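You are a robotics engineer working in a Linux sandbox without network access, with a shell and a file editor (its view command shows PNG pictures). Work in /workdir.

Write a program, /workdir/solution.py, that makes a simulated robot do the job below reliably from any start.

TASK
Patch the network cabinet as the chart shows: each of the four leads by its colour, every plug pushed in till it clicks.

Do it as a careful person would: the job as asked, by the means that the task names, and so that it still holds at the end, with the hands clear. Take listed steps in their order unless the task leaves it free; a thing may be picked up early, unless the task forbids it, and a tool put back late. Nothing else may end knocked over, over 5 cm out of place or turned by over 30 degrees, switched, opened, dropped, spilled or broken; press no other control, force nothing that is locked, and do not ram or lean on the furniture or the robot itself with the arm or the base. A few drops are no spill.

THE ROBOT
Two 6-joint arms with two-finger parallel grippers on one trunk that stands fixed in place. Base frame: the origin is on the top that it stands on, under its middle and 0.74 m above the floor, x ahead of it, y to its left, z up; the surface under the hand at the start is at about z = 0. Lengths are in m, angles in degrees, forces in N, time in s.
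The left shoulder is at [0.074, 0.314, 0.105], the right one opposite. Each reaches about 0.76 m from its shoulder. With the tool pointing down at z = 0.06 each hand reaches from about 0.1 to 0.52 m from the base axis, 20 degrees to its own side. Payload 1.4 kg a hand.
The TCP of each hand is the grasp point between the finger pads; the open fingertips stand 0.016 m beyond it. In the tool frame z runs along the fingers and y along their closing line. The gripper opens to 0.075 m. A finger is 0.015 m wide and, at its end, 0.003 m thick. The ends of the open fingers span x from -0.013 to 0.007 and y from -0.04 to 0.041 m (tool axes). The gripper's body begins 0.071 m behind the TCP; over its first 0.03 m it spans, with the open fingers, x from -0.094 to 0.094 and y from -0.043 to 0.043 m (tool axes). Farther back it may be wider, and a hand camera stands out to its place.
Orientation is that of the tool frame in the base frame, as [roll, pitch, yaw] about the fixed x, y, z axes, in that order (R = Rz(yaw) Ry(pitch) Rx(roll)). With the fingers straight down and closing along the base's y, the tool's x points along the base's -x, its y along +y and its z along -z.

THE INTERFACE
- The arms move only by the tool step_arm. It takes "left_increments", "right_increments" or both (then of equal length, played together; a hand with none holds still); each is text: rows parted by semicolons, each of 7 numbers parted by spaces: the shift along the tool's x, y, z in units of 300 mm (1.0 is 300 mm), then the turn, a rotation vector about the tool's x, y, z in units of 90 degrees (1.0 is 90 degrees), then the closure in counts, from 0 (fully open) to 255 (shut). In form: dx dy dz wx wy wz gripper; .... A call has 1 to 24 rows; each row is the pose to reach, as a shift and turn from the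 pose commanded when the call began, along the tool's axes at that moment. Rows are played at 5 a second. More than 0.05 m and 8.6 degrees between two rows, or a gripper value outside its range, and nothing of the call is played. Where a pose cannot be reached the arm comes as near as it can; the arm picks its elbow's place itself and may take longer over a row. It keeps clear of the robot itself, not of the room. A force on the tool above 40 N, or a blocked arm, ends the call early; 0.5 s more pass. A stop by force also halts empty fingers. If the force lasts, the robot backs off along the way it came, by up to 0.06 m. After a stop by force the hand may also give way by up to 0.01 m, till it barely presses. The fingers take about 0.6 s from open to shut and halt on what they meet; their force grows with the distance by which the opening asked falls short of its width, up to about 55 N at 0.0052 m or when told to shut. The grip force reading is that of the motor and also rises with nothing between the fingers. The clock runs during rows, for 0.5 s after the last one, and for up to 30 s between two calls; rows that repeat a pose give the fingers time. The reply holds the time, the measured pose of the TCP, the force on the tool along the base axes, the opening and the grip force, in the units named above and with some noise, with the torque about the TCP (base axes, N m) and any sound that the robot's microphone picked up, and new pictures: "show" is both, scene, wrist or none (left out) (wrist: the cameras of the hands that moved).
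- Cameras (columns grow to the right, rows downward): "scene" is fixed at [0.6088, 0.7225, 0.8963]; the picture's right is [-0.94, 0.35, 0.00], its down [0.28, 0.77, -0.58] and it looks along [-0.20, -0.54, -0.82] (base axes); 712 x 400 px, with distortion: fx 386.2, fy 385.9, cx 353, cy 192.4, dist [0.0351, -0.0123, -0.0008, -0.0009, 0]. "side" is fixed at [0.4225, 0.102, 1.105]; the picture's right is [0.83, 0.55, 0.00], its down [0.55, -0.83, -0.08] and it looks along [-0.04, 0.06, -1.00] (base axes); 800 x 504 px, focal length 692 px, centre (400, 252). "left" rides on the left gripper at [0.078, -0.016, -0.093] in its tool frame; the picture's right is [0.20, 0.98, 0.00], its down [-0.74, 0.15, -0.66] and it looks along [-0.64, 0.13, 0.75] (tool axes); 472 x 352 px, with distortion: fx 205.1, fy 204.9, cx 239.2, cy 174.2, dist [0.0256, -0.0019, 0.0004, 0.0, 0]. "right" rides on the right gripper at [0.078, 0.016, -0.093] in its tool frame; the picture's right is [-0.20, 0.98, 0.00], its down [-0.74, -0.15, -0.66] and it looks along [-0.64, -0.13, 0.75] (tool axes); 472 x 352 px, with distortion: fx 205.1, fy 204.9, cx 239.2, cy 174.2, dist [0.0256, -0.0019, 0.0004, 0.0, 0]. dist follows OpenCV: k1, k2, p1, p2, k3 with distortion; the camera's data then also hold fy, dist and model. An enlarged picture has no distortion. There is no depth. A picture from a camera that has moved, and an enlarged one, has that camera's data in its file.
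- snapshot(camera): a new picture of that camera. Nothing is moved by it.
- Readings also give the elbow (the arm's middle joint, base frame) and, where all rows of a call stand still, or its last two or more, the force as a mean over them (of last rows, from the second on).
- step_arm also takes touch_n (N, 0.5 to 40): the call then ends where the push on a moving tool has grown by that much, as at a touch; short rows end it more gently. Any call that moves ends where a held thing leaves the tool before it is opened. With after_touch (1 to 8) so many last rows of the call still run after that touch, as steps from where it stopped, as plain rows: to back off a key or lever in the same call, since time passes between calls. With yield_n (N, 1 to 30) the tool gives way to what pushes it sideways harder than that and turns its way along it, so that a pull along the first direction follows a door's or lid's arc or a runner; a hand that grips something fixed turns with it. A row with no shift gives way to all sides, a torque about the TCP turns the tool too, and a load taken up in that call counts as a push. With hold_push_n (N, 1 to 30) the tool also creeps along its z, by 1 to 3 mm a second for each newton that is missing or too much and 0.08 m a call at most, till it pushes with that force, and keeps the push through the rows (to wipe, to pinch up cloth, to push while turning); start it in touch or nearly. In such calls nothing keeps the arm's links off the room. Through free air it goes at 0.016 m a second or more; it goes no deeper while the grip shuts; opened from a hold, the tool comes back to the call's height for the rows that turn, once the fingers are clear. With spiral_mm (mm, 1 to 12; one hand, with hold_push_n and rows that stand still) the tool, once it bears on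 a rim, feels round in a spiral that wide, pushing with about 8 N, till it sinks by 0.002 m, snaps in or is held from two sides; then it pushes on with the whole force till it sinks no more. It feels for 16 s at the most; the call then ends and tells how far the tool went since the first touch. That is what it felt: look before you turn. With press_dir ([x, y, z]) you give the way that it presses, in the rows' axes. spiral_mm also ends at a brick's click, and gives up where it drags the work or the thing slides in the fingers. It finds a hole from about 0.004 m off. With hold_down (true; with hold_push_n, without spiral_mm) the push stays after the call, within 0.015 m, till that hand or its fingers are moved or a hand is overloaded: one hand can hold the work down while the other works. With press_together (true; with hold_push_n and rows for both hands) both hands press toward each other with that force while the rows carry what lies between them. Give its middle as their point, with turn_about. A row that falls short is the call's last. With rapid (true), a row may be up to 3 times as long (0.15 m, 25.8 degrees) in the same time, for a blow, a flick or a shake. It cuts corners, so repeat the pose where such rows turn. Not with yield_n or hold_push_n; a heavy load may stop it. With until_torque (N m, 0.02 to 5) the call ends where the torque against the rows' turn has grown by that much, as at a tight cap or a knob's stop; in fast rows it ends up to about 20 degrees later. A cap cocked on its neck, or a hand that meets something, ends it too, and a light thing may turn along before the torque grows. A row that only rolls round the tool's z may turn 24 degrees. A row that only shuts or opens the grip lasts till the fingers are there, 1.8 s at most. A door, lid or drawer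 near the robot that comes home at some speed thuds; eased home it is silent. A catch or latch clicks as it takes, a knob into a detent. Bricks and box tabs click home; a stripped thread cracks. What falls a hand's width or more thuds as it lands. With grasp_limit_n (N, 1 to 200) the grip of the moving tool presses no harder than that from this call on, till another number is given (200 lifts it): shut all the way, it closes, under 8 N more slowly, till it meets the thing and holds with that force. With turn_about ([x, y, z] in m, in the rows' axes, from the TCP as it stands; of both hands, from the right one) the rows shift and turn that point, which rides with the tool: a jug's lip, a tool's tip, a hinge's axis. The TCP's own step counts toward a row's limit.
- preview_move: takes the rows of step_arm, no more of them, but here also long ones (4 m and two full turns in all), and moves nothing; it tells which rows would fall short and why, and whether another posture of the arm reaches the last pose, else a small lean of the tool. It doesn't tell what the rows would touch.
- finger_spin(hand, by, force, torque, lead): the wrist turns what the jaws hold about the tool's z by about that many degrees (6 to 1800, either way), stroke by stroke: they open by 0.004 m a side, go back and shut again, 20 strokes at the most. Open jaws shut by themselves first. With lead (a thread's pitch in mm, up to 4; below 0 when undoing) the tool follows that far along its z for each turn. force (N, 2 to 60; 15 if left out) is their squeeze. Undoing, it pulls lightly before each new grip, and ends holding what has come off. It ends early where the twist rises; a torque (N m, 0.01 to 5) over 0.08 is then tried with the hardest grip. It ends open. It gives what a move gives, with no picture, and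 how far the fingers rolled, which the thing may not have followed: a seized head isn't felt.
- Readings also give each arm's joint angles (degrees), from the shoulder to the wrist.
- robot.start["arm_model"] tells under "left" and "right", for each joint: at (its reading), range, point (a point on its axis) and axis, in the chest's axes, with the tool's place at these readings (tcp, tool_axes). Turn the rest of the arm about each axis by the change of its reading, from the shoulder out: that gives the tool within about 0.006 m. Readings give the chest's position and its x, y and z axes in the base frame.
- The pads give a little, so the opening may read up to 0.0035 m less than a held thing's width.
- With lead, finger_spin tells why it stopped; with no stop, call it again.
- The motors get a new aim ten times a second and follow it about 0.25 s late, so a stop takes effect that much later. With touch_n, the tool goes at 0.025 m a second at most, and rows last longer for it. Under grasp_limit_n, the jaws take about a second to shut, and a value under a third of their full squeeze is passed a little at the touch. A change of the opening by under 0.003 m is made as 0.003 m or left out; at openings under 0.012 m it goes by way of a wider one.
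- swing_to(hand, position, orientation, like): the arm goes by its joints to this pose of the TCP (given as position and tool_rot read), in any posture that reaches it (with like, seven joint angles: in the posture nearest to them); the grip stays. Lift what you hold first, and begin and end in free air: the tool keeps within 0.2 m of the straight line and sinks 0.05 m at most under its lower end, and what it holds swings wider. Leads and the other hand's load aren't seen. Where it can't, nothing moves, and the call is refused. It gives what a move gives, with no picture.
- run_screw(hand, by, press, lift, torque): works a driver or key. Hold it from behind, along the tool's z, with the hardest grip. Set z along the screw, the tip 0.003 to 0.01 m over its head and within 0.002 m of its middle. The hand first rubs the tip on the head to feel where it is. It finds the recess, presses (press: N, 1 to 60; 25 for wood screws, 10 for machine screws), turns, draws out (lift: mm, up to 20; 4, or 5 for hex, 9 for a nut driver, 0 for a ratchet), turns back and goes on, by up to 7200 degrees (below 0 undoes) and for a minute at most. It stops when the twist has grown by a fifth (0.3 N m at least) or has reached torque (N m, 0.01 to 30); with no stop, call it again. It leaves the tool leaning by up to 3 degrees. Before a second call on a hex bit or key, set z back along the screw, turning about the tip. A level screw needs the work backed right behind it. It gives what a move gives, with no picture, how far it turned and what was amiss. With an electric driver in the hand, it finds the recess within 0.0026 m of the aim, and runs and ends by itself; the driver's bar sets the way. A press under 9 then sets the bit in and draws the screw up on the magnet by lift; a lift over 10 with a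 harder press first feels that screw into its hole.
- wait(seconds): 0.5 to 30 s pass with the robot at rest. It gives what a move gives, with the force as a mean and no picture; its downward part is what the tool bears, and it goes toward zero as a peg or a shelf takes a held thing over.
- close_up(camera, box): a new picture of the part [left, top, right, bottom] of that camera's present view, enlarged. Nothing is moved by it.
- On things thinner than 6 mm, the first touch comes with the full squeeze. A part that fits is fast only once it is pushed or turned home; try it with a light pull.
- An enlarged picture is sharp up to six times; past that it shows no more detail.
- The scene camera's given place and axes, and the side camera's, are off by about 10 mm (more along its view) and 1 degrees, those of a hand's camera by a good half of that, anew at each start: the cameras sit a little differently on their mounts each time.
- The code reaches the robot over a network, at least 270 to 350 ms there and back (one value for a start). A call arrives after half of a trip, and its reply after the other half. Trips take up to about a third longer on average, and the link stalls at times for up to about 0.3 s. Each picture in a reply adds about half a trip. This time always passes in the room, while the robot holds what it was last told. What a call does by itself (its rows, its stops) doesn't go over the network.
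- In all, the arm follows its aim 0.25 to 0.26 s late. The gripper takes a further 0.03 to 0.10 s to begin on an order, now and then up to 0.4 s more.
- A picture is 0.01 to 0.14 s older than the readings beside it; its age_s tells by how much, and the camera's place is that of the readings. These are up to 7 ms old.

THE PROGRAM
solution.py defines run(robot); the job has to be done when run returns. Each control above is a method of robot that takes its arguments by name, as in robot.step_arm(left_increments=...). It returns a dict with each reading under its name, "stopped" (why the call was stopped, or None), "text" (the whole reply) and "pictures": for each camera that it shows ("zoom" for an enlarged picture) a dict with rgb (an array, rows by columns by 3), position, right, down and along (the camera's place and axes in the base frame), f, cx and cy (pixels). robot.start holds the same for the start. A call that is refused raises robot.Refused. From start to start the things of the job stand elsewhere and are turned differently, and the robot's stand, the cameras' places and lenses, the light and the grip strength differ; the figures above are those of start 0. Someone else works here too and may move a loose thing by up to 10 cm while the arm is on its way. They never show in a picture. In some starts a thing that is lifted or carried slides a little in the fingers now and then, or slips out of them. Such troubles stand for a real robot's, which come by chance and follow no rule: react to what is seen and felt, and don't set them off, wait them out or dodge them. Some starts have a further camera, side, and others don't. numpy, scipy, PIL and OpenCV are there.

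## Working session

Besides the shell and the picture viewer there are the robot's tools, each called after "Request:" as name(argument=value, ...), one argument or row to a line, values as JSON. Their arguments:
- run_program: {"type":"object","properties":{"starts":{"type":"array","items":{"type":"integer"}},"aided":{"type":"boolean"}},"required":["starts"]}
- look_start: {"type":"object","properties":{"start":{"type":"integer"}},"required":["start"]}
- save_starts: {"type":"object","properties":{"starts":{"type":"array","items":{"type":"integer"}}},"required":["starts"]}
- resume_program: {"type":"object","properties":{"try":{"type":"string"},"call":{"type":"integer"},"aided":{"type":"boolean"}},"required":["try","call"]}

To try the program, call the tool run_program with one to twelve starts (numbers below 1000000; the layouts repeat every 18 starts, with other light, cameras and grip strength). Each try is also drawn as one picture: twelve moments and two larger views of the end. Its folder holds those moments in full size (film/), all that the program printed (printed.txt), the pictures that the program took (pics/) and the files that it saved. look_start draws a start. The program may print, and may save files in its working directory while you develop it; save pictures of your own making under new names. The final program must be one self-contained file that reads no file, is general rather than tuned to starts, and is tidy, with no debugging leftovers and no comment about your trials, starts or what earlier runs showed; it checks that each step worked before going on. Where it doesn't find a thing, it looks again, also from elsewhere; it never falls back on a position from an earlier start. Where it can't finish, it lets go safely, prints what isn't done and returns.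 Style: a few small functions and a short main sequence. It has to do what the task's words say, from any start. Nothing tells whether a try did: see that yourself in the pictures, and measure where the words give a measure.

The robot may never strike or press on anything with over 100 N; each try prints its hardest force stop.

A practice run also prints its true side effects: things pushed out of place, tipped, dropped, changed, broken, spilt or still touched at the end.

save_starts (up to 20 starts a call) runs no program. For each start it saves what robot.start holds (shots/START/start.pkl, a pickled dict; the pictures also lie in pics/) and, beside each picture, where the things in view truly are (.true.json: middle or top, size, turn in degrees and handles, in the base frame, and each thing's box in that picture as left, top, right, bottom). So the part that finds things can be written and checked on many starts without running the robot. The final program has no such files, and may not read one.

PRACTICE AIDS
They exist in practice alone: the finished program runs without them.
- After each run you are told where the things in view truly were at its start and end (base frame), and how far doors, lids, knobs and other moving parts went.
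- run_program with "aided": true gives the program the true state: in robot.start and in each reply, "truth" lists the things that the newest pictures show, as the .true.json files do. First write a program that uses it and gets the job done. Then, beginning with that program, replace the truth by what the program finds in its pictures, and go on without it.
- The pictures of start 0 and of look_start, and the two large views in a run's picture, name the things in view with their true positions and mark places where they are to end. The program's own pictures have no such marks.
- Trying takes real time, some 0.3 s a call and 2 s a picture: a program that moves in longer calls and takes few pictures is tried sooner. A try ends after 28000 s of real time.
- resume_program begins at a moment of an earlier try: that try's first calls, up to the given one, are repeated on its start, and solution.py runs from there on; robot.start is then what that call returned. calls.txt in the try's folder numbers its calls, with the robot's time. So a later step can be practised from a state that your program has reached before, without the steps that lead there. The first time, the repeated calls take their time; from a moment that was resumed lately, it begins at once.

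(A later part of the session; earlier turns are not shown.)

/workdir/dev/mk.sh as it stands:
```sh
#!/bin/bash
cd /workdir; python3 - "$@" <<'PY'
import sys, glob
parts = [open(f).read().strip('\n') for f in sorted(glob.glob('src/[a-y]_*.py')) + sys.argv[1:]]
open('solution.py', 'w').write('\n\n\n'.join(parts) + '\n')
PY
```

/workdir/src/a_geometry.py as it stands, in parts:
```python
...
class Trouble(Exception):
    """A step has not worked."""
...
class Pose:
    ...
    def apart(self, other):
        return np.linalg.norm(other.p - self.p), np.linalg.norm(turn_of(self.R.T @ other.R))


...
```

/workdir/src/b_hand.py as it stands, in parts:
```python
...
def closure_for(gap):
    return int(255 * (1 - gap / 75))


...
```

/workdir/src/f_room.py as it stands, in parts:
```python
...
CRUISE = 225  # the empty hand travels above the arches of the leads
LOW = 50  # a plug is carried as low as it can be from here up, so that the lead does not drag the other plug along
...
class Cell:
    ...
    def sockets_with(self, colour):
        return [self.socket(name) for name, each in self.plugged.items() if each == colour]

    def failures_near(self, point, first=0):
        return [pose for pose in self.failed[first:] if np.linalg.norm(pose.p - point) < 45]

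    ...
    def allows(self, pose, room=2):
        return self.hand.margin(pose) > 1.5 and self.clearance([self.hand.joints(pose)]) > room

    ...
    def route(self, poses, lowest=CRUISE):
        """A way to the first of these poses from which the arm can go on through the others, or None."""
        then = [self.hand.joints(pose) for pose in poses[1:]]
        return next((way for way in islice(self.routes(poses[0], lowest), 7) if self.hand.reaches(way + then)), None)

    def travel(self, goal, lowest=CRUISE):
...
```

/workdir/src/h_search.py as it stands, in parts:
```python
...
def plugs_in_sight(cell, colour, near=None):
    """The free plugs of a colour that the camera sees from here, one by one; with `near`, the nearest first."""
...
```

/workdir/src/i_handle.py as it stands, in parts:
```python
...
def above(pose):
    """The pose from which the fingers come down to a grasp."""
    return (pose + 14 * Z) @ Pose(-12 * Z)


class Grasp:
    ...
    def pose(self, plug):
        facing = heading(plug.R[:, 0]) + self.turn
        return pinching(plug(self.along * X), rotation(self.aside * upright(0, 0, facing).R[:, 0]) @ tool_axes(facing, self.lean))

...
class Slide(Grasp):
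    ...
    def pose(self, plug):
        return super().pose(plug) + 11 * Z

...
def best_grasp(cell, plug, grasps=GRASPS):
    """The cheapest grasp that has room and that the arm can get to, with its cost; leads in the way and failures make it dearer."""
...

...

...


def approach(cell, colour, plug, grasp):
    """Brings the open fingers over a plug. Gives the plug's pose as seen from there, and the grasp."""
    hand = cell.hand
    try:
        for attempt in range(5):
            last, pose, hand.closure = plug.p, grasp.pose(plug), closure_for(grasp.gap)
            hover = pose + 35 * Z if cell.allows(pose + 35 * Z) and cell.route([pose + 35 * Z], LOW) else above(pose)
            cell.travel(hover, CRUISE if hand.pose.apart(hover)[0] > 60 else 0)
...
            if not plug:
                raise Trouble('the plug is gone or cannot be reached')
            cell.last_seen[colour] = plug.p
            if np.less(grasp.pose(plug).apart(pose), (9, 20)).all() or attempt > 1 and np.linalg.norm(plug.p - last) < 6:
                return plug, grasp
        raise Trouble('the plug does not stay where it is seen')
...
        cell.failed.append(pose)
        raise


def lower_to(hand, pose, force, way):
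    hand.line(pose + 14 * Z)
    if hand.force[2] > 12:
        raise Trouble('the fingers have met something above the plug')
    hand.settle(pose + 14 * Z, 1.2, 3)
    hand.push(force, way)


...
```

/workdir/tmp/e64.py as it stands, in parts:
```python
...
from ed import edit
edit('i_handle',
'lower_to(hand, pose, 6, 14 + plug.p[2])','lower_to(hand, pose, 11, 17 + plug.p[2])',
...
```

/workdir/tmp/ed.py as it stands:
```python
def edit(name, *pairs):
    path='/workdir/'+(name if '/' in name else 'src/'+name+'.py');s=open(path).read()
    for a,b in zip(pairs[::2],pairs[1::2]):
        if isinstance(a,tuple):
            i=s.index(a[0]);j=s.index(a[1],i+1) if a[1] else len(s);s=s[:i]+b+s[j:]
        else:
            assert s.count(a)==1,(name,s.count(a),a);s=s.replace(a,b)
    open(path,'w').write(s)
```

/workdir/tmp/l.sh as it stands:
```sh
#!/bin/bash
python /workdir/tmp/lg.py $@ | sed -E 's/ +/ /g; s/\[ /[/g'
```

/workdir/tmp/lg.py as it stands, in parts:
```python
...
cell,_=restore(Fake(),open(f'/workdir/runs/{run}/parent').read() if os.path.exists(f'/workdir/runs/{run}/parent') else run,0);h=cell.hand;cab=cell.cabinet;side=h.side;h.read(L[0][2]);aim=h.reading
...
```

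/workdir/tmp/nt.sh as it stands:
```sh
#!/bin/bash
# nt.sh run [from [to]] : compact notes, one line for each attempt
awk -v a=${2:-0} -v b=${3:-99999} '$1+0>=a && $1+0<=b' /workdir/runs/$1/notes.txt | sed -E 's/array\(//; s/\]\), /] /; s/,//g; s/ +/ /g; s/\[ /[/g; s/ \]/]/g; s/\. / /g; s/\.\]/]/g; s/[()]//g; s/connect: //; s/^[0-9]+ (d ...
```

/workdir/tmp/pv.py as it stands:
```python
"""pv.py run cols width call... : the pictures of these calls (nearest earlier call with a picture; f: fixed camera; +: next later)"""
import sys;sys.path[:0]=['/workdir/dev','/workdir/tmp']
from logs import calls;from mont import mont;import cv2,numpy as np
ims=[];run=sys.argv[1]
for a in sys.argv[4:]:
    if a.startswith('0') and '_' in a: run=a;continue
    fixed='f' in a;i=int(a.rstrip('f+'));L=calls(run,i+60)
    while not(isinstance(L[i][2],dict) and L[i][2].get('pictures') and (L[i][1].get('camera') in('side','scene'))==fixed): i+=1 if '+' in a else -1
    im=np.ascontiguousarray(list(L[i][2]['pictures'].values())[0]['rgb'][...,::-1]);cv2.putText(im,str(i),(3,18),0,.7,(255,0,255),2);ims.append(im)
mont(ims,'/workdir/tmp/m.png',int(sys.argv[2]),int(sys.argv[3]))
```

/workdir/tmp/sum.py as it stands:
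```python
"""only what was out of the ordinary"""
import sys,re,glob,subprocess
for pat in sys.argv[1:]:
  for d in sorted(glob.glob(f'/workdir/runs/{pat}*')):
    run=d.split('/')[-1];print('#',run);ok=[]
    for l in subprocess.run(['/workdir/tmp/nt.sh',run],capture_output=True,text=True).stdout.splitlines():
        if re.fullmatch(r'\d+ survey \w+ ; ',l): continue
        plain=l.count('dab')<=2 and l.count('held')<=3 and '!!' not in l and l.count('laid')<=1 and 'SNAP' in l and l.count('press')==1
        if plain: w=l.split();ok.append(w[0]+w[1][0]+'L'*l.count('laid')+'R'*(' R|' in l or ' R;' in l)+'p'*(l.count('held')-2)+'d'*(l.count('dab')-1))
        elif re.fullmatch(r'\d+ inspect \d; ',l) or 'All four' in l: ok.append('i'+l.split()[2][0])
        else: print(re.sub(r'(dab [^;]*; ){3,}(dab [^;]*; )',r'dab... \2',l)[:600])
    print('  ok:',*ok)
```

Request:
run_program(
  starts=[67,68,55,57,58,60,61,62,63,64,65,71],
  aided=true,
)

```text
start 67: the program ran to its end; ended at 1607 s after 1721 calls; force stops 0; side effects: none; picture: runs/061_start67/film.png
truly, at the start (base frame, m): yellow lead middle [0.411, 0.289, 0.005]; yellow plug middle [0.32, 0.359, 0.006], turned -116.0 degrees; yellow plug middle [0.307, 0.312, 0.006], turned -121.0 degrees; green lead middle [0.404, 0.336, 0.003]; green plug middle [0.403, 0.444, 0.006], turned -164.0 degrees; green plug middle [0.36, 0.438, 0.006], turned -170.0 degrees; red lead middle [0.123, -0.012, 0.003]; red plug middle [0.085, 0.091, 0.006], turned -148.0 degrees; red plug middle [0.048, 0.068, 0.006], turned -148.0 degrees; black lead middle [0.194, -0.198, 0.003]; black plug middle [0.122, -0.117, 0.006], turned -127.0 degrees; black plug middle [0.096, -0.152, 0.006], turned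 -127.0 degrees; network cabinet middle [0.308, 0.108, 0.021], turned -135.0 degrees; patch chart middle [0.577, 0.011, 0.133], turned -136.0 degrees
truly, at the end (base frame, m): yellow lead middle [0.398, 0.247, 0.013]; yellow plug middle [0.326, 0.329, 0.007], turned 166.0 degrees; yellow plug middle [0.309, 0.308, 0.007], turned -31.0 degrees; green lead middle [0.39, 0.128, 0.098]; green plug middle [0.305, 0.161, 0.055], turned -134.0 degrees; green plug middle [0.354, 0.091, 0.055], turned -133.0 degrees; red lead middle [0.297, 0.064, 0.135]; red plug middle [0.322, 0.059, 0.056], turned -135.0 degrees; red plug middle [0.265, 0.122, 0.056], turned -134.0 degrees; black lead middle [0.268, 0.037, 0.151]; black plug middle [0.269, 0.006, 0.057], turned -134.0 degrees; black plug middle [0.22, 0.076, 0.057], turned -45.0 degrees; network cabinet middle [0.308, 0.108, 0.021], turned -135.0 degrees; patch chart middle [0.577, 0.011, 0.133], turned -136.0 degrees

start 68: the program ran to its end; ended at 1678 s after 1573 calls; force stops 0; side effects: none; picture: runs/061_start68/film.png
truly, at the start (base frame, m): yellow lead middle [0.233, 0.081, 0.003]; yellow plug middle [0.127, 0.048, 0.006], turned -61.0 degrees; yellow plug middle [0.149, 0.01, 0.006], turned -61.0 degrees; green lead middle [0.216, 0.271, 0.003]; green plug middle [0.132, 0.199, 0.006], turned -38.0 degrees; green plug middle [0.167, 0.172, 0.006], turned -38.0 degrees; red lead middle [0.524, -0.25, 0.003]; red plug middle [0.47, -0.345, 0.006], turned -18.0 degrees; red plug middle [0.512, -0.359, 0.006], turned -18.0 degrees; black lead middle [0.521, -0.344, 0.006]; black plug middle [0.426, -0.399, 0.006], turned -37.0 degrees; black plug middle [0.461, -0.426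, 0.006], turned -37.0 degrees; network cabinet middle [0.349, -0.112, 0.021], turned -71.0 degrees; patch chart middle [0.642, 0.043, 0.133], turned -53.0 degrees
truly, at the end (base frame, m): yellow lead middle [0.326, -0.001, 0.156]; yellow plug middle [0.282, -0.04, 0.055], turned -71.0 degrees; yellow plug middle [0.355, 0.008, 0.055], turned -71.0 degrees; green lead middle [0.373, -0.03, 0.098]; green plug middle [0.3, -0.092, 0.055], turned -70.0 degrees; green plug middle [0.386, -0.079, 0.055], turned -71.0 degrees; red lead middle [0.333, -0.097, 0.122]; red plug middle [0.318, -0.144, 0.055], turned -72.0 degrees; red plug middle [0.4, -0.122, 0.055], turned -69.0 degrees; black lead middle [0.493, -0.234, 0.065]; black plug middle [0.425, -0.192, 0.057], turned -71.0 degrees; black plug middle [0.428, -0.312, 0.007], turned -36.0 degrees; network cabinet middle [0.35, -0.112, 0.021], turned -71.0 degrees

start 55: the program ran to its end; ended at 2189 s after 2085 calls; force stops 1, the hardest at 42 N; side effects: none; picture: runs/061_start55/film.png
truly, at the start (base frame, m): yellow lead middle [0.273, -0.112, 0.003]; yellow plug middle [0.164, -0.132, 0.006], turned -68.0 degrees; yellow plug middle [0.18, -0.173, 0.006], turned -68.0 degrees; green lead middle [0.22, 0.038, 0.003]; green plug middle [0.116, 0.001, 0.006], turned -59.0 degrees; green plug middle [0.139, -0.037, 0.006], turned -59.0 degrees; red lead middle [0.327, -0.628, 0.003]; red plug middle [0.219, -0.605, 0.006], turned -91.0 degrees; red plug middle [0.219, -0.649, 0.006], turned -91.0 degrees; black lead middle [0.162, -0.645, 0.003]; black plug middle [0.077, -0.579, 0.006], turned -83.0 degrees; black plug middle [0.082, -0.623, 0.006], turned -83.0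 degrees; patch chart middle [0.499, -0.332, 0.133], turned -98.0 degrees; network cabinet middle [0.241, -0.385, 0.021], turned -99.0 degrees
truly, at the end (base frame, m): yellow lead middle [0.269, -0.271, 0.156]; yellow plug middle [0.216, -0.289, 0.055], turned -99.0 degrees; yellow plug middle [0.303, -0.282, 0.055], turned -98.0 degrees; green lead middle [0.301, -0.324, 0.092]; green plug middle [0.207, -0.343, 0.056], turned -99.0 degrees; green plug middle [0.288, -0.373, 0.055], turned -98.0 degrees; red lead middle [0.27, -0.462, 0.089]; red plug middle [0.281, -0.418, 0.055], turned -101.0 degrees; red plug middle [0.198, -0.399, 0.055], turned -100.0 degrees; black lead middle [0.201, -0.513, 0.062]; black plug middle [0.269, -0.491, 0.056], turned -102.0 degrees; black plug middle [0.188, -0.463, 0.056], turned 80.0 degrees; network cabinet middle [0.24, -0.385, 0.021], turned -99.0 degrees; patch chart middle [0.499, -0.332, 0.133], turned -98.0 degrees

start 57: the program ran to its end; ended at 1133 s after 1081 calls; force stops 0; side effects: none; picture: runs/061_start57/film.png
truly, at the start (base frame, m): yellow lead middle [0.514, 0.333, 0.014]; yellow plug middle [0.475, 0.434, 0.006], turned -149.0 degrees; yellow plug middle [0.437, 0.412, 0.006], turned -149.0 degrees; green lead middle [0.59, 0.28, 0.003]; green plug middle [0.573, 0.389, 0.006], turned -160.0 degrees; green plug middle [0.532, 0.374, 0.006], turned -160.0 degrees; red lead middle [0.245, -0.013, 0.003]; red plug middle [0.165, 0.062, 0.006], turned -122.0 degrees; red plug middle [0.142, 0.025, 0.006], turned -122.0 degrees; black lead middle [0.234, -0.196, 0.003]; black plug middle [0.207, -0.091, 0.006], turned -154.0 degrees; black plug middle [0.167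, -0.11, 0.006], turned -154.0 degrees; network cabinet middle [0.4, 0.191, 0.021], turned -135.0 degrees; patch chart middle [0.699, 0.007, 0.133], turned -141.0 degrees
truly, at the end (base frame, m): yellow lead middle [0.52, 0.296, 0.115]; yellow plug middle [0.435, 0.283, 0.055], turned -136.0 degrees; yellow plug middle [0.511, 0.239, 0.055], turned -133.0 degrees; green lead middle [0.475, 0.216, 0.073]; green plug middle [0.446, 0.173, 0.055], turned -133.0 degrees; green plug middle [0.397, 0.244, 0.055], turned 46.0 degrees; red lead middle [0.37, 0.147, 0.108]; red plug middle [0.414, 0.141, 0.055], turned -135.0 degrees; red plug middle [0.358, 0.205, 0.055], turned -134.0 degrees; black lead middle [0.341, 0.107, 0.154]; black plug middle [0.362, 0.089, 0.057], turned -134.0 degrees; black plug middle [0.313, 0.158, 0.057], turned -45.0 degrees; network cabinet middle [0.4, 0.191, 0.021], turned -135.0 degrees

start 58: the program ran to its end; ended at 1135 s after 1093 calls; force stops 0; side effects: none; picture: runs/061_start58/film.png
truly, at the start (base frame, m): yellow lead middle [0.348, -0.021, 0.003]; yellow plug middle [0.261, 0.047, 0.006], turned -116.0 degrees; yellow plug middle [0.241, 0.007, 0.006], turned -116.0 degrees; green lead middle [0.47, 0.075, 0.003]; green plug middle [0.383, 0.136, 0.006], turned -122.0 degrees; green plug middle [0.36, 0.099, 0.006], turned -122.0 degrees; red lead middle [0.356, -0.504, 0.003]; red plug middle [0.249, -0.476, 0.006], turned -93.0 degrees; red plug middle [0.247, -0.52, 0.006], turned -93.0 degrees; black lead middle [0.228, -0.429, 0.003]; black plug middle [0.122, -0.449, 0.006], turned -67.0 degrees; black plug middle [0.139, -0.49, 0.006], turned -67.0 degrees; network cabinet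 middle [0.297, -0.218, 0.021], turned -113.0 degrees; patch chart middle [0.59, -0.179, 0.133], turned -93.0 degrees
truly, at the end (base frame, m): yellow lead middle [0.385, -0.08, 0.088]; yellow plug middle [0.296, -0.119, 0.056], turned -113.0 degrees; yellow plug middle [0.382, -0.133, 0.055], turned -112.0 degrees; green lead middle [0.364, -0.162, 0.073]; green plug middle [0.274, -0.169, 0.055], turned -113.0 degrees; green plug middle [0.346, -0.217, 0.055], turned -112.0 degrees; red lead middle [0.295, -0.211, 0.145]; red plug middle [0.328, -0.259, 0.055], turned -112.0 degrees; red plug middle [0.253, -0.22, 0.055], turned 66.0 degrees; black lead middle [0.268, -0.317, 0.153]; black plug middle [0.299, -0.327, 0.057], turned -112.0 degrees; black plug middle [0.227, -0.28, 0.056], turned -23.0 degrees; network cabinet middle [0.297, -0.218, 0.021], turned -113.0 degrees; patch chart middle [0.59, -0.179, 0.133], turned -93.0 degrees

start 60: the program ran to its end; ended at 1257 s after 1129 calls; force stops 0; side effects: none; picture: runs/061_start60/film.png
truly, at the start (base frame, m): yellow lead middle [0.259, 0.083, 0.003]; yellow plug middle [0.211, -0.014, 0.006], turned -18.0 degrees; yellow plug middle [0.253, -0.028, 0.006], turned -18.0 degrees; green lead middle [0.186, 0.133, 0.003]; green plug middle [0.108, 0.055, 0.006], turned -33.0 degrees; green plug middle [0.144, 0.03, 0.006], turned -33.0 degrees; red lead middle [0.515, -0.288, 0.003]; red plug middle [0.45, -0.38, 0.006], turned -14.0 degrees; red plug middle [0.492, -0.391, 0.006], turned -14.0 degrees; black lead middle [0.567, -0.458, 0.003]; black plug middle [0.479, -0.52, 0.006], turned -43.0 degrees; black plug middle [0.511, -0.55, 0.006], turned -43.0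 degrees; network cabinet middle [0.335, -0.213, 0.021], turned -44.0 degrees; patch chart middle [0.496, 0.024, 0.133], turned -55.0 degrees
truly, at the end (base frame, m): yellow lead middle [0.327, -0.153, 0.095]; yellow plug middle [0.286, -0.103, 0.055], turned -46.0 degrees; yellow plug middle [0.242, -0.179, 0.055], turned 136.0 degrees; green lead middle [0.325, -0.227, 0.139]; green plug middle [0.282, -0.218, 0.055], turned 137.0 degrees; green plug middle [0.352, -0.167, 0.055], turned -45.0 degrees; red lead middle [0.397, -0.226, 0.108]; red plug middle [0.384, -0.199, 0.055], turned -44.0 degrees; red plug middle [0.322, -0.256, 0.055], turned -44.0 degrees; black lead middle [0.421, -0.276, 0.153]; black plug middle [0.438, -0.251, 0.057], turned -44.0 degrees; black plug middle [0.369, -0.3, 0.057], turned 45.0 degrees; network cabinet middle [0.335, -0.213, 0.021], turned -44.0 degrees; patch chart middle [0.496, 0.024, 0.133], turned -55.0 degrees

start 61: the program ran to its end; ended at 1547 s after 1612 calls; force stops 0; side effects: none; picture: runs/061_start61/film.png
truly, at the start (base frame, m): yellow lead middle [0.259, 0.102, 0.003]; yellow plug middle [0.179, 0.027, 0.006], turned -35.0 degrees; yellow plug middle [0.215, 0.001, 0.006], turned -35.0 degrees; green lead middle [0.152, 0.183, 0.003]; green plug middle [0.055, 0.13, 0.006], turned -50.0 degrees; green plug middle [0.084, 0.097, 0.006], turned -50.0 degrees; red lead middle [0.387, -0.294, 0.003]; red plug middle [0.297, -0.294, 0.006], turned -20.0 degrees; red plug middle [0.338, -0.309, 0.006], turned -20.0 degrees; black lead middle [0.742, -0.297, 0.003]; black plug middle [0.634, -0.286, 0.006], turned -84.0 degrees; black plug middle [0.638, -0.329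, 0.006], turned -84.0 degrees; network cabinet middle [0.374, -0.114, 0.021], turned -47.0 degrees; patch chart middle [0.587, 0.089, 0.133], turned -37.0 degrees
truly, at the end (base frame, m): yellow lead middle [0.315, -0.064, 0.149]; yellow plug middle [0.284, -0.077, 0.055], turned 133.0 degrees; yellow plug middle [0.33, -0.002, 0.055], turned -48.0 degrees; green lead middle [0.362, -0.077, 0.142]; green plug middle [0.321, -0.116, 0.055], turned 135.0 degrees; green plug middle [0.393, -0.069, 0.055], turned -48.0 degrees; red lead middle [0.387, -0.294, 0.003]; red plug middle [0.297, -0.294, 0.006], turned -20.0 degrees; red plug middle [0.338, -0.309, 0.006], turned -20.0 degrees; black lead middle [0.456, -0.171, 0.152]; black plug middle [0.475, -0.157, 0.056], turned -47.0 degrees; black plug middle [0.404, -0.203, 0.057], turned 43.0 degrees; network cabinet middle [0.374, -0.114, 0.021], turned -47.0 degrees

start 62: the program ran to its end; ended at 958 s after 879 calls; force stops 0; side effects: none; picture: runs/061_start62/film.png
truly, at the start (base frame, m): yellow lead middle [0.602, 0.276, 0.003]; yellow plug middle [0.563, 0.38, 0.006], turned -148.0 degrees; yellow plug middle [0.526, 0.356, 0.006], turned -148.0 degrees; green lead middle [0.635, 0.496, 0.003]; green plug middle [0.544, 0.558, 0.006], turned -113.0 degrees; green plug middle [0.527, 0.517, 0.006], turned -113.0 degrees; red lead middle [0.26, 0.013, 0.003]; red plug middle [0.191, 0.099, 0.006], turned -130.0 degrees; red plug middle [0.163, 0.065, 0.006], turned -130.0 degrees; black lead middle [0.14, 0.0, 0.003]; black plug middle [0.094, 0.098, 0.006], turned -143.0 degrees; black plug middle [0.059, 0.072, 0.006], turned -143.0 degrees; network cabinet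 middle [0.401, 0.185, 0.021], turned -129.0 degrees; patch chart middle [0.67, 0.078, 0.133], turned -141.0 degrees
truly, at the end (base frame, m): yellow lead middle [0.485, 0.263, 0.156]; yellow plug middle [0.428, 0.28, 0.055], turned -129.0 degrees; yellow plug middle [0.507, 0.243, 0.055], turned -129.0 degrees; green lead middle [0.481, 0.205, 0.103]; green plug middle [0.393, 0.238, 0.055], turned -129.0 degrees; green plug middle [0.448, 0.171, 0.055], turned -129.0 degrees; red lead middle [0.384, 0.112, 0.1]; red plug middle [0.42, 0.136, 0.055], turned -130.0 degrees; red plug middle [0.357, 0.194, 0.055], turned -129.0 degrees; black lead middle [0.342, 0.077, 0.143]; black plug middle [0.373, 0.079, 0.057], turned -129.0 degrees; black plug middle [0.317, 0.144, 0.056], turned -39.0 degrees; network cabinet middle [0.401, 0.185, 0.021], turned -129.0 degrees

start 63: the program ran to its end; ended at 1085 s after 912 calls; force stops 0; side effects: none; picture: runs/061_start63/film.png
truly, at the start (base frame, m): yellow lead middle [0.235, -0.052, 0.003]; yellow plug middle [0.15, -0.113, 0.006], turned -54.0 degrees; yellow plug middle [0.176, -0.148, 0.006], turned -54.0 degrees; green lead middle [0.253, 0.15, 0.003]; green plug middle [0.153, 0.103, 0.006], turned -53.0 degrees; green plug middle [0.179, 0.067, 0.006], turned -54.0 degrees; red lead middle [0.44, -0.3, 0.003]; red plug middle [0.338, -0.342, 0.006], turned -57.0 degrees; red plug middle [0.362, -0.378, 0.006], turned -57.0 degrees; black lead middle [0.57, -0.347, 0.003]; black plug middle [0.477, -0.402, 0.006], turned -48.0 degrees; black plug middle [0.506, -0.435, 0.006], turned -48.0 degrees; network cabinet middle [0.425, -0.099, 0.021], turned -70.0 degrees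; patch chart middle [0.616, 0.088, 0.133], turned -43.0 degrees
truly, at the end (base frame, m): yellow lead middle [0.439, -0.008, 0.078]; yellow plug middle [0.357, -0.029, 0.055], turned 110.0 degrees; yellow plug middle [0.429, 0.022, 0.055], turned -69.0 degrees; green lead middle [0.437, -0.012, 0.102]; green plug middle [0.376, -0.08, 0.055], turned -70.0 degrees; green plug middle [0.461, -0.065, 0.055], turned -69.0 degrees; red lead middle [0.429, -0.097, 0.15]; red plug middle [0.477, -0.108, 0.056], turned -68.0 degrees; red plug middle [0.395, -0.132, 0.055], turned 109.0 degrees; black lead middle [0.478, -0.189, 0.153]; black plug middle [0.502, -0.177, 0.056], turned -69.0 degrees; black plug middle [0.419, -0.193, 0.057], turned 21.0 degrees; network cabinet middle [0.426, -0.099, 0.021], turned -70.0 degrees; patch chart middle [0.616, 0.088, 0.133], turned -43.0 degrees

start 64: the program ran to its end; ended at 989 s after 903 calls; force stops 0; side effects: none; picture: runs/061_start64/film.png
truly, at the start (base frame, m): yellow lead middle [0.139, -0.046, 0.003]; yellow plug middle [0.059, -0.124, 0.006], turned -31.0 degrees; yellow plug middle [0.096, -0.147, 0.006], turned -31.0 degrees; green lead middle [0.213, 0.129, 0.003]; green plug middle [0.127, 0.06, 0.006], turned -40.0 degrees; green plug middle [0.16, 0.032, 0.006], turned -40.0 degrees; red lead middle [0.653, -0.224, 0.003]; red plug middle [0.564, -0.275, 0.006], turned -57.0 degrees; red plug middle [0.588, -0.312, 0.006], turned -57.0 degrees; black lead middle [0.62, -0.41, 0.003]; black plug middle [0.519, -0.45, 0.006], turned -57.0 degrees; black plug middle [0.543, -0.487, 0.006], turned -57.0 degrees; network cabinet middle [0.374, -0.15, 0.021], turned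 -70.0 degrees; patch chart middle [0.629, 0.029, 0.133], turned -46.0 degrees
truly, at the end (base frame, m): yellow lead middle [0.391, -0.045, 0.084]; yellow plug middle [0.306, -0.079, 0.055], turned 110.0 degrees; yellow plug middle [0.378, -0.029, 0.055], turned -69.0 degrees; green lead middle [0.392, -0.068, 0.102]; green plug middle [0.325, -0.13, 0.055], turned -69.0 degrees; green plug middle [0.41, -0.116, 0.055], turned -70.0 degrees; red lead middle [0.391, -0.132, 0.133]; red plug middle [0.426, -0.159, 0.056], turned -68.0 degrees; red plug middle [0.344, -0.182, 0.055], turned 108.0 degrees; black lead middle [0.424, -0.225, 0.153]; black plug middle [0.451, -0.229, 0.057], turned -70.0 degrees; black plug middle [0.367, -0.243, 0.057], turned 20.0 degrees; network cabinet middle [0.375, -0.15, 0.021], turned -70.0 degrees

start 65: the program ran to its end; ended at 902 s after 804 calls; force stops 0; side effects: none; picture: runs/061_start65/film.png
truly, at the start (base frame, m): yellow lead middle [0.304, 0.115, 0.003]; yellow plug middle [0.203, 0.071, 0.006], turned -55.0 degrees; yellow plug middle [0.228, 0.035, 0.006], turned -55.0 degrees; green lead middle [0.095, 0.014, 0.003]; green plug middle [0.055, -0.089, 0.006], turned -10.0 degrees; green plug middle [0.098, -0.097, 0.006], turned -10.0 degrees; red lead middle [0.546, -0.332, 0.003]; red plug middle [0.464, -0.406, 0.006], turned -36.0 degrees; red plug middle [0.5, -0.432, 0.006], turned -36.0 degrees; black lead middle [0.561, -0.443, 0.003]; black plug middle [0.466, -0.495, 0.006], turned -50.0 degrees; black plug middle [0.494, -0.529, 0.006], turned -50.0 degrees; network cabinet middle [0.329, -0.189, 0.021], turned -54.0 degrees; patch chart middle [0.596, 0.0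, 0.133], turned -50.0 degrees
truly, at the end (base frame, m): yellow lead middle [0.313, -0.112, 0.142]; yellow plug middle [0.244, -0.139, 0.056], turned -54.0 degrees; yellow plug middle [0.3, -0.071, 0.056], turned -55.0 degrees; green lead middle [0.334, -0.133, 0.117]; green plug middle [0.276, -0.184, 0.055], turned -55.0 degrees; green plug middle [0.354, -0.146, 0.055], turned -54.0 degrees; red lead middle [0.319, -0.188, 0.144]; red plug middle [0.381, -0.183, 0.055], turned -52.0 degrees; red plug middle [0.308, -0.228, 0.055], turned 125.0 degrees; black lead middle [0.399, -0.257, 0.154]; black plug middle [0.424, -0.243, 0.057], turned -54.0 degrees; black plug middle [0.347, -0.281, 0.057], turned 35.0 degrees; network cabinet middle [0.329, -0.189, 0.021], turned -54.0 degrees; patch chart middle [0.596, 0.0, 0.133], turned -50.0 degrees

start 71: the program ran to its end; ended at 1052 s after 991 calls; force stops 0; side effects: none; picture: runs/061_start71/film.png
truly, at the start (base frame, m): yellow lead middle [0.26, -0.042, 0.003]; yellow plug middle [0.157, -0.001, 0.006], turned -100.0 degrees; yellow plug middle [0.149, -0.044, 0.006], turned -100.0 degrees; green lead middle [0.238, 0.151, 0.003]; green plug middle [0.135, 0.112, 0.006], turned -58.0 degrees; green plug middle [0.158, 0.075, 0.006], turned -58.0 degrees; red lead middle [0.268, -0.538, 0.008]; red plug middle [0.171, -0.49, 0.006], turned -105.0 degrees; red plug middle [0.159, -0.532, 0.006], turned -105.0 degrees; black lead middle [0.356, -0.538, 0.003]; black plug middle [0.251, -0.565, 0.006], turned -64.0 degrees; black plug middle [0.27, -0.605, 0.006], turned -64.0 degrees; network cabinet middle [0.255, -0.273, 0.021], turned -87.0 degrees; patch chart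 middle [0.55, -0.153, 0.133], turned -86.0 degrees
truly, at the end (base frame, m): yellow lead middle [0.273, -0.229, 0.107]; yellow plug middle [0.21, -0.185, 0.055], turned 94.0 degrees; yellow plug middle [0.294, -0.158, 0.055], turned -88.0 degrees; green lead middle [0.274, -0.22, 0.091]; green plug middle [0.213, -0.241, 0.055], turned 93.0 degrees; green plug middle [0.299, -0.25, 0.055], turned -88.0 degrees; red lead middle [0.248, -0.255, 0.105]; red plug middle [0.302, -0.296, 0.055], turned -86.0 degrees; red plug middle [0.217, -0.295, 0.055], turned 92.0 degrees; black lead middle [0.277, -0.357, 0.152]; black plug middle [0.306, -0.37, 0.056], turned -86.0 degrees; black plug middle [0.221, -0.36, 0.057], turned 33.0 degrees; network cabinet middle [0.255, -0.273, 0.021], turned -87.0 degrees; patch chart middle [0.55, -0.153, 0.133], turned -86.0 degrees
```

```bash
cd /workdir; python3 tmp/sum.py 061 | cut -c1-380
```

```text
# 061_start55
628 yellow UPLINK; 653 grasp [-206 -5 5] az -21 cost 11 28 0 0 -6 28; 667 held 90 R|-0+90; 670 pivot -80 -14 43 8; 682 held 26 R|8+18; mouth [-1.3 -0.4 -1.5] lean 26; dab [0.7 0 -8.2]; press [1 0 -13] SNAP; 713 !! the arm would meet the robot itself; 
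832 black POWER; 868 grasp [183 22 5] az 46 cost 18 0 6 -8 -6 21; 883 held 62|6+90; 885 pivot 70 0 50 8; 900 held 104|8+96; 904 pivot 70 0 43 8; 917 held 41|8+38; mouth [3.2 0.9 0.5] lean 41; dab [-0.5 0.7 -1.1]; press [-10 -1 -14] ; 1000 held -19|48+14; mouth [0.9 0.2 1.2] lean -19; dab [-0.1 1.2 -6.7]; press [13 7 -17] ; 1099 held 38|-3+72; 1101 pivot 70 0 50 8; 1116 held 75|
1155 black POWER; 1168 grasp [182 -44 16] az 38; 1196 held 99|0+90; 1200 pivot 70 0 43 8; 1212 held 33|8+46; mouth [1.9 0.7 0.8] lean 33; dab [-3.1 1.2 -3]; press [-12 2 -15] ; 1344 held 40|42+33; 1346 pivot 70 0 50 8; 1357 held 84|8+85; 1361 pivot 70 0 43 8; 1376 held 42|8+62; mouth [-17.1 3.2 -4.9] lean 42; dab... dab [-6.3 -0.2 -0]; 1458 !! the plug does not sit well in the 
1478 black POWER; 1503 grasp [211 28 7] az -125 cost 11 -28 0 0 -6 28; 1519 held 72|-0+90; 1522 pivot 70 0 50 8; 1536 held 30|8+36; mouth [2.2 0.6 1.1] lean 30; dab [-2.1 0.2 -3]; press [-12 0 -20] ; 1680 held 43|41+13; 1682 pivot 70 0 50 8; 1693 held 42|8+43; 1695 pivot 70 0 50 8; 1705 held 39|8+42; mouth [-4.6 1.9 -2.1] lean 39; dab [-0.5 1.2 -0.7]; press [1 0 -3] ; 1818 held
  ok: 55g 147g 268r 357rL 545y i6 722bp i7 i7 i7 1987bd i8
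# 061_start57
924 black POWER; 961 !! the plug does not stay where it is seen; 
  ok: 49g 145gLR 288r 377rL 646y 737yRd 828b i7 970b i8
# 061_start58
294 red 2; 332 grasp [203 86 8] az 64 cost 53 0 0 0 -27 14; 359 laid [220 30 0]; 384 grasp [223 7 7] az 42 cost 47 0 0 0 -27 21; 412 laid [220 90 0]; 437 grasp [233 78 5] az 69 cost 11 28 0 0 -6 28; 452 held 89 R|-0+90; 455 pivot 80 0 50 -14; 463 held 6 R|-14+21; mouth [0.2 -0.1 -0.2] lean 6; dab [0.8 0.3 -8.6]; press [-0 -0 -12] SNAP; 
665 black DC OUT; 702 grasp [285 -69 5] az 44 cost 11 28 0 0 -6 28; 717 held 93|-0+90; 867 !! there is no room to turn the plug; 883 laid [280 -0 0]; 
  ok: 53g 138g 204r 491y 582yR i6 905b 1005b i8
# 061_start60
413 yellow LINE IN; 456 !! the plug does not stay where it is seen; 
465 yellow LINE IN; 508 !! the plug does not stay where it is seen; 
517 yellow LINE IN; 560 !! the plug does not stay where it is seen; 
569 yellow LINE IN; 612 !! the plug does not stay where it is seen; 
621 yellow LINE IN; 664 !! the plug does not stay where it is seen; 
823 yellow UPLINK; 860 !! the plug does not stay where it is seen; 
  ok: 53g 143gR 246r 333r i4 i4 i4 i4 i4 673yL i5 869yR 949b 1042b i8
# 061_start61
273 red WALL PAD; 339 !! the plug does not stay where it is seen; 
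348 red WALL PAD; 399 !! the plug does not stay where it is seen; 
408 red WALL PAD; 458 !! the plug does not stay where it is seen; 
467 red WALL PAD; 518 !! the plug does not stay where it is seen; 
527 red WALL PAD; 577 !! the plug does not stay where it is seen; 
586 red WALL PAD; 635 !! the plug does not stay where it is seen; 
644 red 2; 694 !! the plug does not stay where it is seen; 
703 red 2; 753 !! the plug does not stay where it is seen; 
762 red 2; 812 !! the plug does not stay where it is seen; 
821 red 2; 872 !! the plug does not stay where it is seen; 
881 red 2; 931 !! the plug does not stay where it is seen; 
940 red 2; 991 !! the plug does not stay where it is seen; 
1433 red WALL PAD; 1484 !! the plug does not stay where it is seen; 
1493 red WALL PAD; 1544 !! the plug does not stay where it is seen; 
1553 red WALL PAD; 1603 !! the plug does not stay where it is seen; 
1612 red WALL PAD; 1612 CRASH File "solution.py" line 1586 in attempted;  step*arguments;  ~~~~^^^^^^^^^^^^;  File "solution.py" line 1721 in connect;  notecolour name; W['n'] = W.get'n' 0 + 1; assert W['n'] < W.get'cap' 15;  ^^^^^^^^^^^^^^^^^^^^^^^^^; AssertionError; ; 
  ok: 53g 144gRd i2 i2 i2 i2 i2 i2 i2 i2 i2 i2 i2 i2 1000y 1090yRd 1177bLd 1348b i6 i6 i6 i6
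# 061_start62
269 red WALL PAD; 302 grasp [201 -105 5] az 0 cost 11 28 0 0 -6 28; 311 !! the fingers do not get down to the plug; 
  ok: 53g 139gL i2 320r 408r 488y 580yRd 673b 781bd i8
# 061_start63
333 red 2; 346 grasp [179 -20 11] az 22 cost 4 0 0 0 -6 21; 360 !! the plug is not flat between the fingers; 374 laid [200 -60 0]; 
  ok: 57g 149g 242r i3 379rRd 522y 628y 718b 812bd i8
# 061_start64
144 green 1; 169 grasp [-183 32 14] az -41; 184 !! the plug is not flat between the fingers; 199 laid [-40 -150 0]; 
282 red WALL PAD; 315 grasp [184 139 7] az 12 cost 28 28 0 17 -6 28; 324 !! the fingers do not get down to the plug; 
  ok: 57g i1 204g i2 333r 415rRd 494y 619y 701bpd 815b i8
# 061_start65
  ok: 57g 143g 271r 362rR 444y 536y 616b 705bd i8
# 061_start67
335 red 2; 369 grasp [164 23 15] az 27 cost 62 180 -22 0 20 20; 598 laid [164 23 15]; 630 grasp [170 26 16] az 27 cost 57 0 6 0 20 20; 658 laid [220 60 0]; 685 grasp [199 71 9] az 60 cost 11 -28 0 0 -6 28; 700 held 81|-0+77; 702 pivot 90 0 50 -4; 711 held 9|-4+12; mouth [-0.9 0.2 -1.7] lean 9; dab [0.4 0.3 -11.5]; press [0 0 -11] SNAP; 
738 yellow LINE IN; 789 !! the plug does not stay where it is seen; 
798 yellow LINE IN; 841 !! the plug does not stay where it is seen; 
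850 yellow LINE IN; 893 !! the plug does not stay where it is seen; 
902 yellow LINE IN; 945 !! the plug does not stay where it is seen; 
954 yellow LINE IN; 997 !! the plug does not stay where it is seen; 
1006 yellow LINE IN; 1049 !! the plug does not stay where it is seen; 
1058 yellow UPLINK; 1101 !! the plug does not stay where it is seen; 
1110 yellow UPLINK; 1153 !! the plug does not stay where it is seen; 
1162 yellow UPLINK; 1205 !! the plug does not stay where it is seen; 
1214 yellow UPLINK; 1257 !! the plug does not stay where it is seen; 
1266 yellow UPLINK; 1309 !! the plug does not stay where it is seen; 
1318 yellow UPLINK; 1361 !! the plug does not stay where it is seen; 
1565 yellow LINE IN; 1608 !! the plug does not stay where it is seen; 
1617 yellow LINE IN; 1660 !! the plug does not stay where it is seen; 
1669 yellow LINE IN; 1712 !! the plug does not stay where it is seen; 
1721 yellow LINE IN; 1721 CRASH File "solution.py" line 1586 in attempted;  step*arguments;  ~~~~^^^^^^^^^^^^;  File "solution.py" line 1721 in connect;  notecolour name; W['n'] = W.get'n' 0 + 1; assert W['n'] < W.get'cap' 15;  ^^^^^^^^^^^^^^^^^^^^^^^^^; AssertionError; ; 
  ok: 53g 142g 221rd i4 i4 i4 i4 i4 i4 i4 i4 i4 i4 i4 i4 1370b 1478b i6 i6 i6 i6
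# 061_start68
595 black DC OUT; 648 !! the plug does not stay where it is seen; 
657 black DC OUT; 711 !! the plug does not stay where it is seen; 
720 black DC OUT; 776 !! the plug does not stay where it is seen; 
785 black DC OUT; 838 !! the plug does not stay where it is seen; 
847 black DC OUT; 903 !! the plug does not stay where it is seen; 
912 black DC OUT; 964 !! the plug does not stay where it is seen; 
973 black POWER; 1028 !! the plug does not stay where it is seen; 
1037 black POWER; 1092 !! the plug does not stay where it is seen; 
1101 black POWER; 1152 !! the plug does not stay where it is seen; 
1161 black POWER; 1218 !! the plug does not stay where it is seen; 
1227 black POWER; 1283 !! the plug does not stay where it is seen; 
1292 black POWER; 1347 !! the plug does not stay where it is seen; 
1361 black DC OUT; 1416 !! the plug does not stay where it is seen; 
1500 black POWER; 1525 grasp [201 82 11] az 60 cost 5 14 0 0 -6 28; 1553 !! the plug does not sit well in the fingers; 1568 laid [240 -0 0]; 
1573 black POWER; 1573 CRASH File "solution.py" line 1586 in attempted;  step*arguments;  ~~~~^^^^^^^^^^^^;  File "solution.py" line 1721 in connect;  notecolour name; W['n'] = W.get'n' 0 + 1; assert W['n'] < W.get'cap' 15;  ^^^^^^^^^^^^^^^^^^^^^^^^^; AssertionError; ; 
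  ok: 55gd 153g 237r 336rR 419y 513yR i6 i6 i6 i6 i6 i6 i6 i6 i6 i6 i6 i6 i6 i6 1425b i7
# 061_start71
  ok: 61g 149gLR 300r 409rLR 575y 663yR 751b 866b i8
```

```bash
cd /workdir && cat > tmp/e65.py <<'EOF'
import sys;sys.path[:0]=['/workdir/tmp']
from ed import edit
edit('i_handle',
('def best_plug(','def lower_to('),
'''def best_plug(cell, colour, near=None, most=2):
    """Of the lead's free plugs in sight, the one that is best to take, and its grasp; or None. One `near` a point is preferred."""
    def way(plug):
        return np.linalg.norm(plug.p - cell.cabinet.p) / 4 + (0 if near is None else np.linalg.norm(plug.p - near) / 2)

    plugs = (plug for plug in plugs_in_sight(cell, colour, near) if len(cell.failures_near(plug.p, cell.shifted)) < 3)
    choices = [(plug, *best_grasp(cell, plug)) for plug in islice(plugs, 1 if cell.sockets_with(colour) else most)]
    plug, grasp, _ = min(choices, key=lambda each: each[2] + way(each[0]), default=(None,) * 3)
    return grasp and (plug, grasp)


def approach(cell, colour, plug, grasp):
    """Brings the open fingers over a plug. Gives the plug's pose as seen from there, and the grasp."""
    hand = cell.hand
    try:
        for attempt in range(5):
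            last, pose, hand.closure = plug.p, grasp.pose(plug), closure_for(grasp.gap)
            hover = pose + 35 * Z if cell.allows(pose + 35 * Z) and cell.route([pose + 35 * Z], LOW) else above(pose)
            cell.travel(hover, CRUISE if hand.pose.apart(hover)[0] > 60 else 0)
            plug, grasp = best_plug(cell, colour, last, 1 if attempt else 2) or (None, None)
            if not plug:
                raise Trouble('the plug is gone or cannot be reached')
            cell.last_seen[colour] = plug.p
            if np.less(grasp.pose(plug).apart(pose), (9, 20)).all() or attempt > 1 and np.linalg.norm(plug.p - last) < 6:
                return plug, grasp
        raise Trouble('the plug does not stay where it is seen')
    except Trouble:
        cell.failed.append(pose)
        raise


''')
EOF
python3 tmp/e65.py && dev/mk.sh && python3 tmp/lint.py; V=1 tmp/nt.sh 061_start55 832 1990 | cut -c1-1100; tmp/l.sh 061_start55 708 722 p | cut -c1-250; python3 tmp/pv.py 061_start55 4 400 866 883 900 917 930+ 1196 1212 1225+ 1519 1536 1549+ 2040
```

```text
undefined set() unused {'run'}

832 black POWER; 868 grasp [183 22 5] az 46 cost 18 0 6 -8 -6 21 | true [183 20 7] 87 43; 883 held [3.7 -0.6 9.4] 62 | 6+90 err [-1 4 -0]; 885 pivot 70 0 50 8; 900 held [2.1 -0.2 11.4] 104 | 8+96 err [2 4 -2]; 904 pivot 70 0 43 8; 917 held [-3 1.2 11] 41 | 8+38 err [1 -3 5]; mouth [3.2 0.9 0.5] lean 41; dab [-0.5 0.7 -1.1]; press [-10 -1 -14] ; 1000 held [-1.6 0 5.4] -19 | 48+14 err [2 -4 -6]; mouth [0.9 0.2 1.2] lean -19; dab [-0.1 1.2 -6.7]; press [13 7 -17] ; 1099 held [-9.8 1.3 2.7] 38 | -3+72 err [2 1 0]; 1101 pivot 70 0 50 8; 1116 held [-13.3 -0.5 5.8] 75 | 8+73 err [2 4 -4]; 1118 pivot 70 0 50 8; 1136 !! the plug does not sit well in the fingers; 1150 laid [220 -30 0]; 
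1155 inspect 7; 
1155 black POWER; 1168 grasp [182 -44 16] az 38 cost 0 | true [179 -42 11] 81 -133; 1196 held [1.6 0.5 14] 99 | 0+90 err [3 -0 3]; 1200 pivot 70 0 43 8; 1212 held [-4.6 0.7 7.9] 33 | 8+46 err [1 -3 6]; mouth [1.9 0.7 0.8] lean 33; dab [-3.1 1.2 -3]; press [-12 2 -15] ; 1344 held [-9.9 2 4.4] 40 | 42+33 err [0 -3 -2]; 1346 pivot 70 0 50 8; 1357 held [-11.6 -0.6 7.7] 84 | 8+85 err [1 -0 -1]; 1361 pivot 70 0 43 8; 1376 held [-9.9 1.4 2] 42 | 8+62 err [0 -6 3]; mouth [-17.1 3.2 -4.9] lean 42; dab [-1.4 1.3 0.1]; dab [1 0.9 -0]; dab [-5.3 0.1 -0.4]; dab [-2.9 3.6 -0.3]; dab [-3.5 -3.7 -0.4]; dab [3.3 -0.9 -0.1]; dab [-6.3 -0.2 -0]; 1458 !! the plug does not sit well in the fingers; 1473 laid [220 -30 0]; 
1478 inspect 7; 
1478 black POWER; 1503 grasp [211 28 7] az -125 cost 11 -28 0 0 -6 28 | true [210 23 6] 90 54; 1519 held [1.3 -0.2 10.6] 72 | -0+90 err [3 -1 -2]; 1522 pivot 70 0 50 8; 1536 held [-2.1 0.8 11.4] 30 | 8+36 err [0 -2 4]; mouth [2.2 0.6 1.1] lean 30; dab [-2.1 0.2 -3]; press [-12 0 -20] ; 1680 held [-9.5 -1.3 2.6] 43 | 41+13 err [3 1 -1]; 1682 pivot 70 0 50 8; 1693 held [-9.6 -1.2 2.4] 42 | 8+43 err [3 2 -1]; 1695 pivot 70 0 50 8; 1705 held [-9.5 -1.1 1.9] 39 | 8+42 err [2 1 -1]; mouth [-4.6 1.9 -2.1] lean 39; dab [-0.5 1.2 -0.7]; press [1 0 -3] ; 1818 held [-9.6 -1.3 2.1] 39 | 46+5 err [4 1 -1]; 1820 pivot 70 0 50 8; 1832 held [-9.5 -1.1 1.9] 39 | 8+41 err [2 2 -1]; 1834 pivot 70 0 50 8; 1845 held [-9.6 -1.1 1.9] 39 | 8+41 err [3 1 1]; mouth [-4.7 2.1 -2] lean 39; dab [-1.1 0.1 -0.1]; dab [1.3 0.3 -3.2]; press [3 1 -3] ; 1967 held [-9.7 -1.3 1.9] 39 | 47+2 err [4 1 -1]; 1967 !! the plug does not click in; 1982 laid [220 -30 0]; 
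1987 inspect 7; 
1987 black POWER; 
708 [-88 -41 58] is [-88 -41 59] F [1 1 9] 10.9 
709 grasp=200 [-88 -41 58] is [-88 -42 57] F [2 1 2] 28.0 
710 [-73 -41 90] is [-74 -43 90] F [-1 -3 -2] 28.0 
712 [-66 -35 90] is [-66 -38 93] F [1 1 2] 28.0 row 16 (row 16: the arm would meet the robot's body; short by 0.004 m and 0.0 degrees)
714 [-66 -35 126] is [-67 -33 126] F [2 -2 -2] 28.0 
716 grasp=200 [-67 -33 131] is [-67 -33 130] F [0 -1 -2] 28.0 
717 [-67 -49 162] is [-68 -47 163] F [0 0 -2] 28.0 
720 [-73 4 225] is [-72 4 224] F [-1 -1 -3] 28.0 
[-20 -27 103 85 82 71]Traceback (most recent call last):
  File "/workdir/tmp/pv.py", line 8, in <module>
    while not(isinstance(L[i][2],dict) and L[i][2].get('pictures') and (L[i][1].get('camera') in('side','scene'))==fixed): i+=1 if '+' in a else -1
                         ~^^^
IndexError: list index out of range
```

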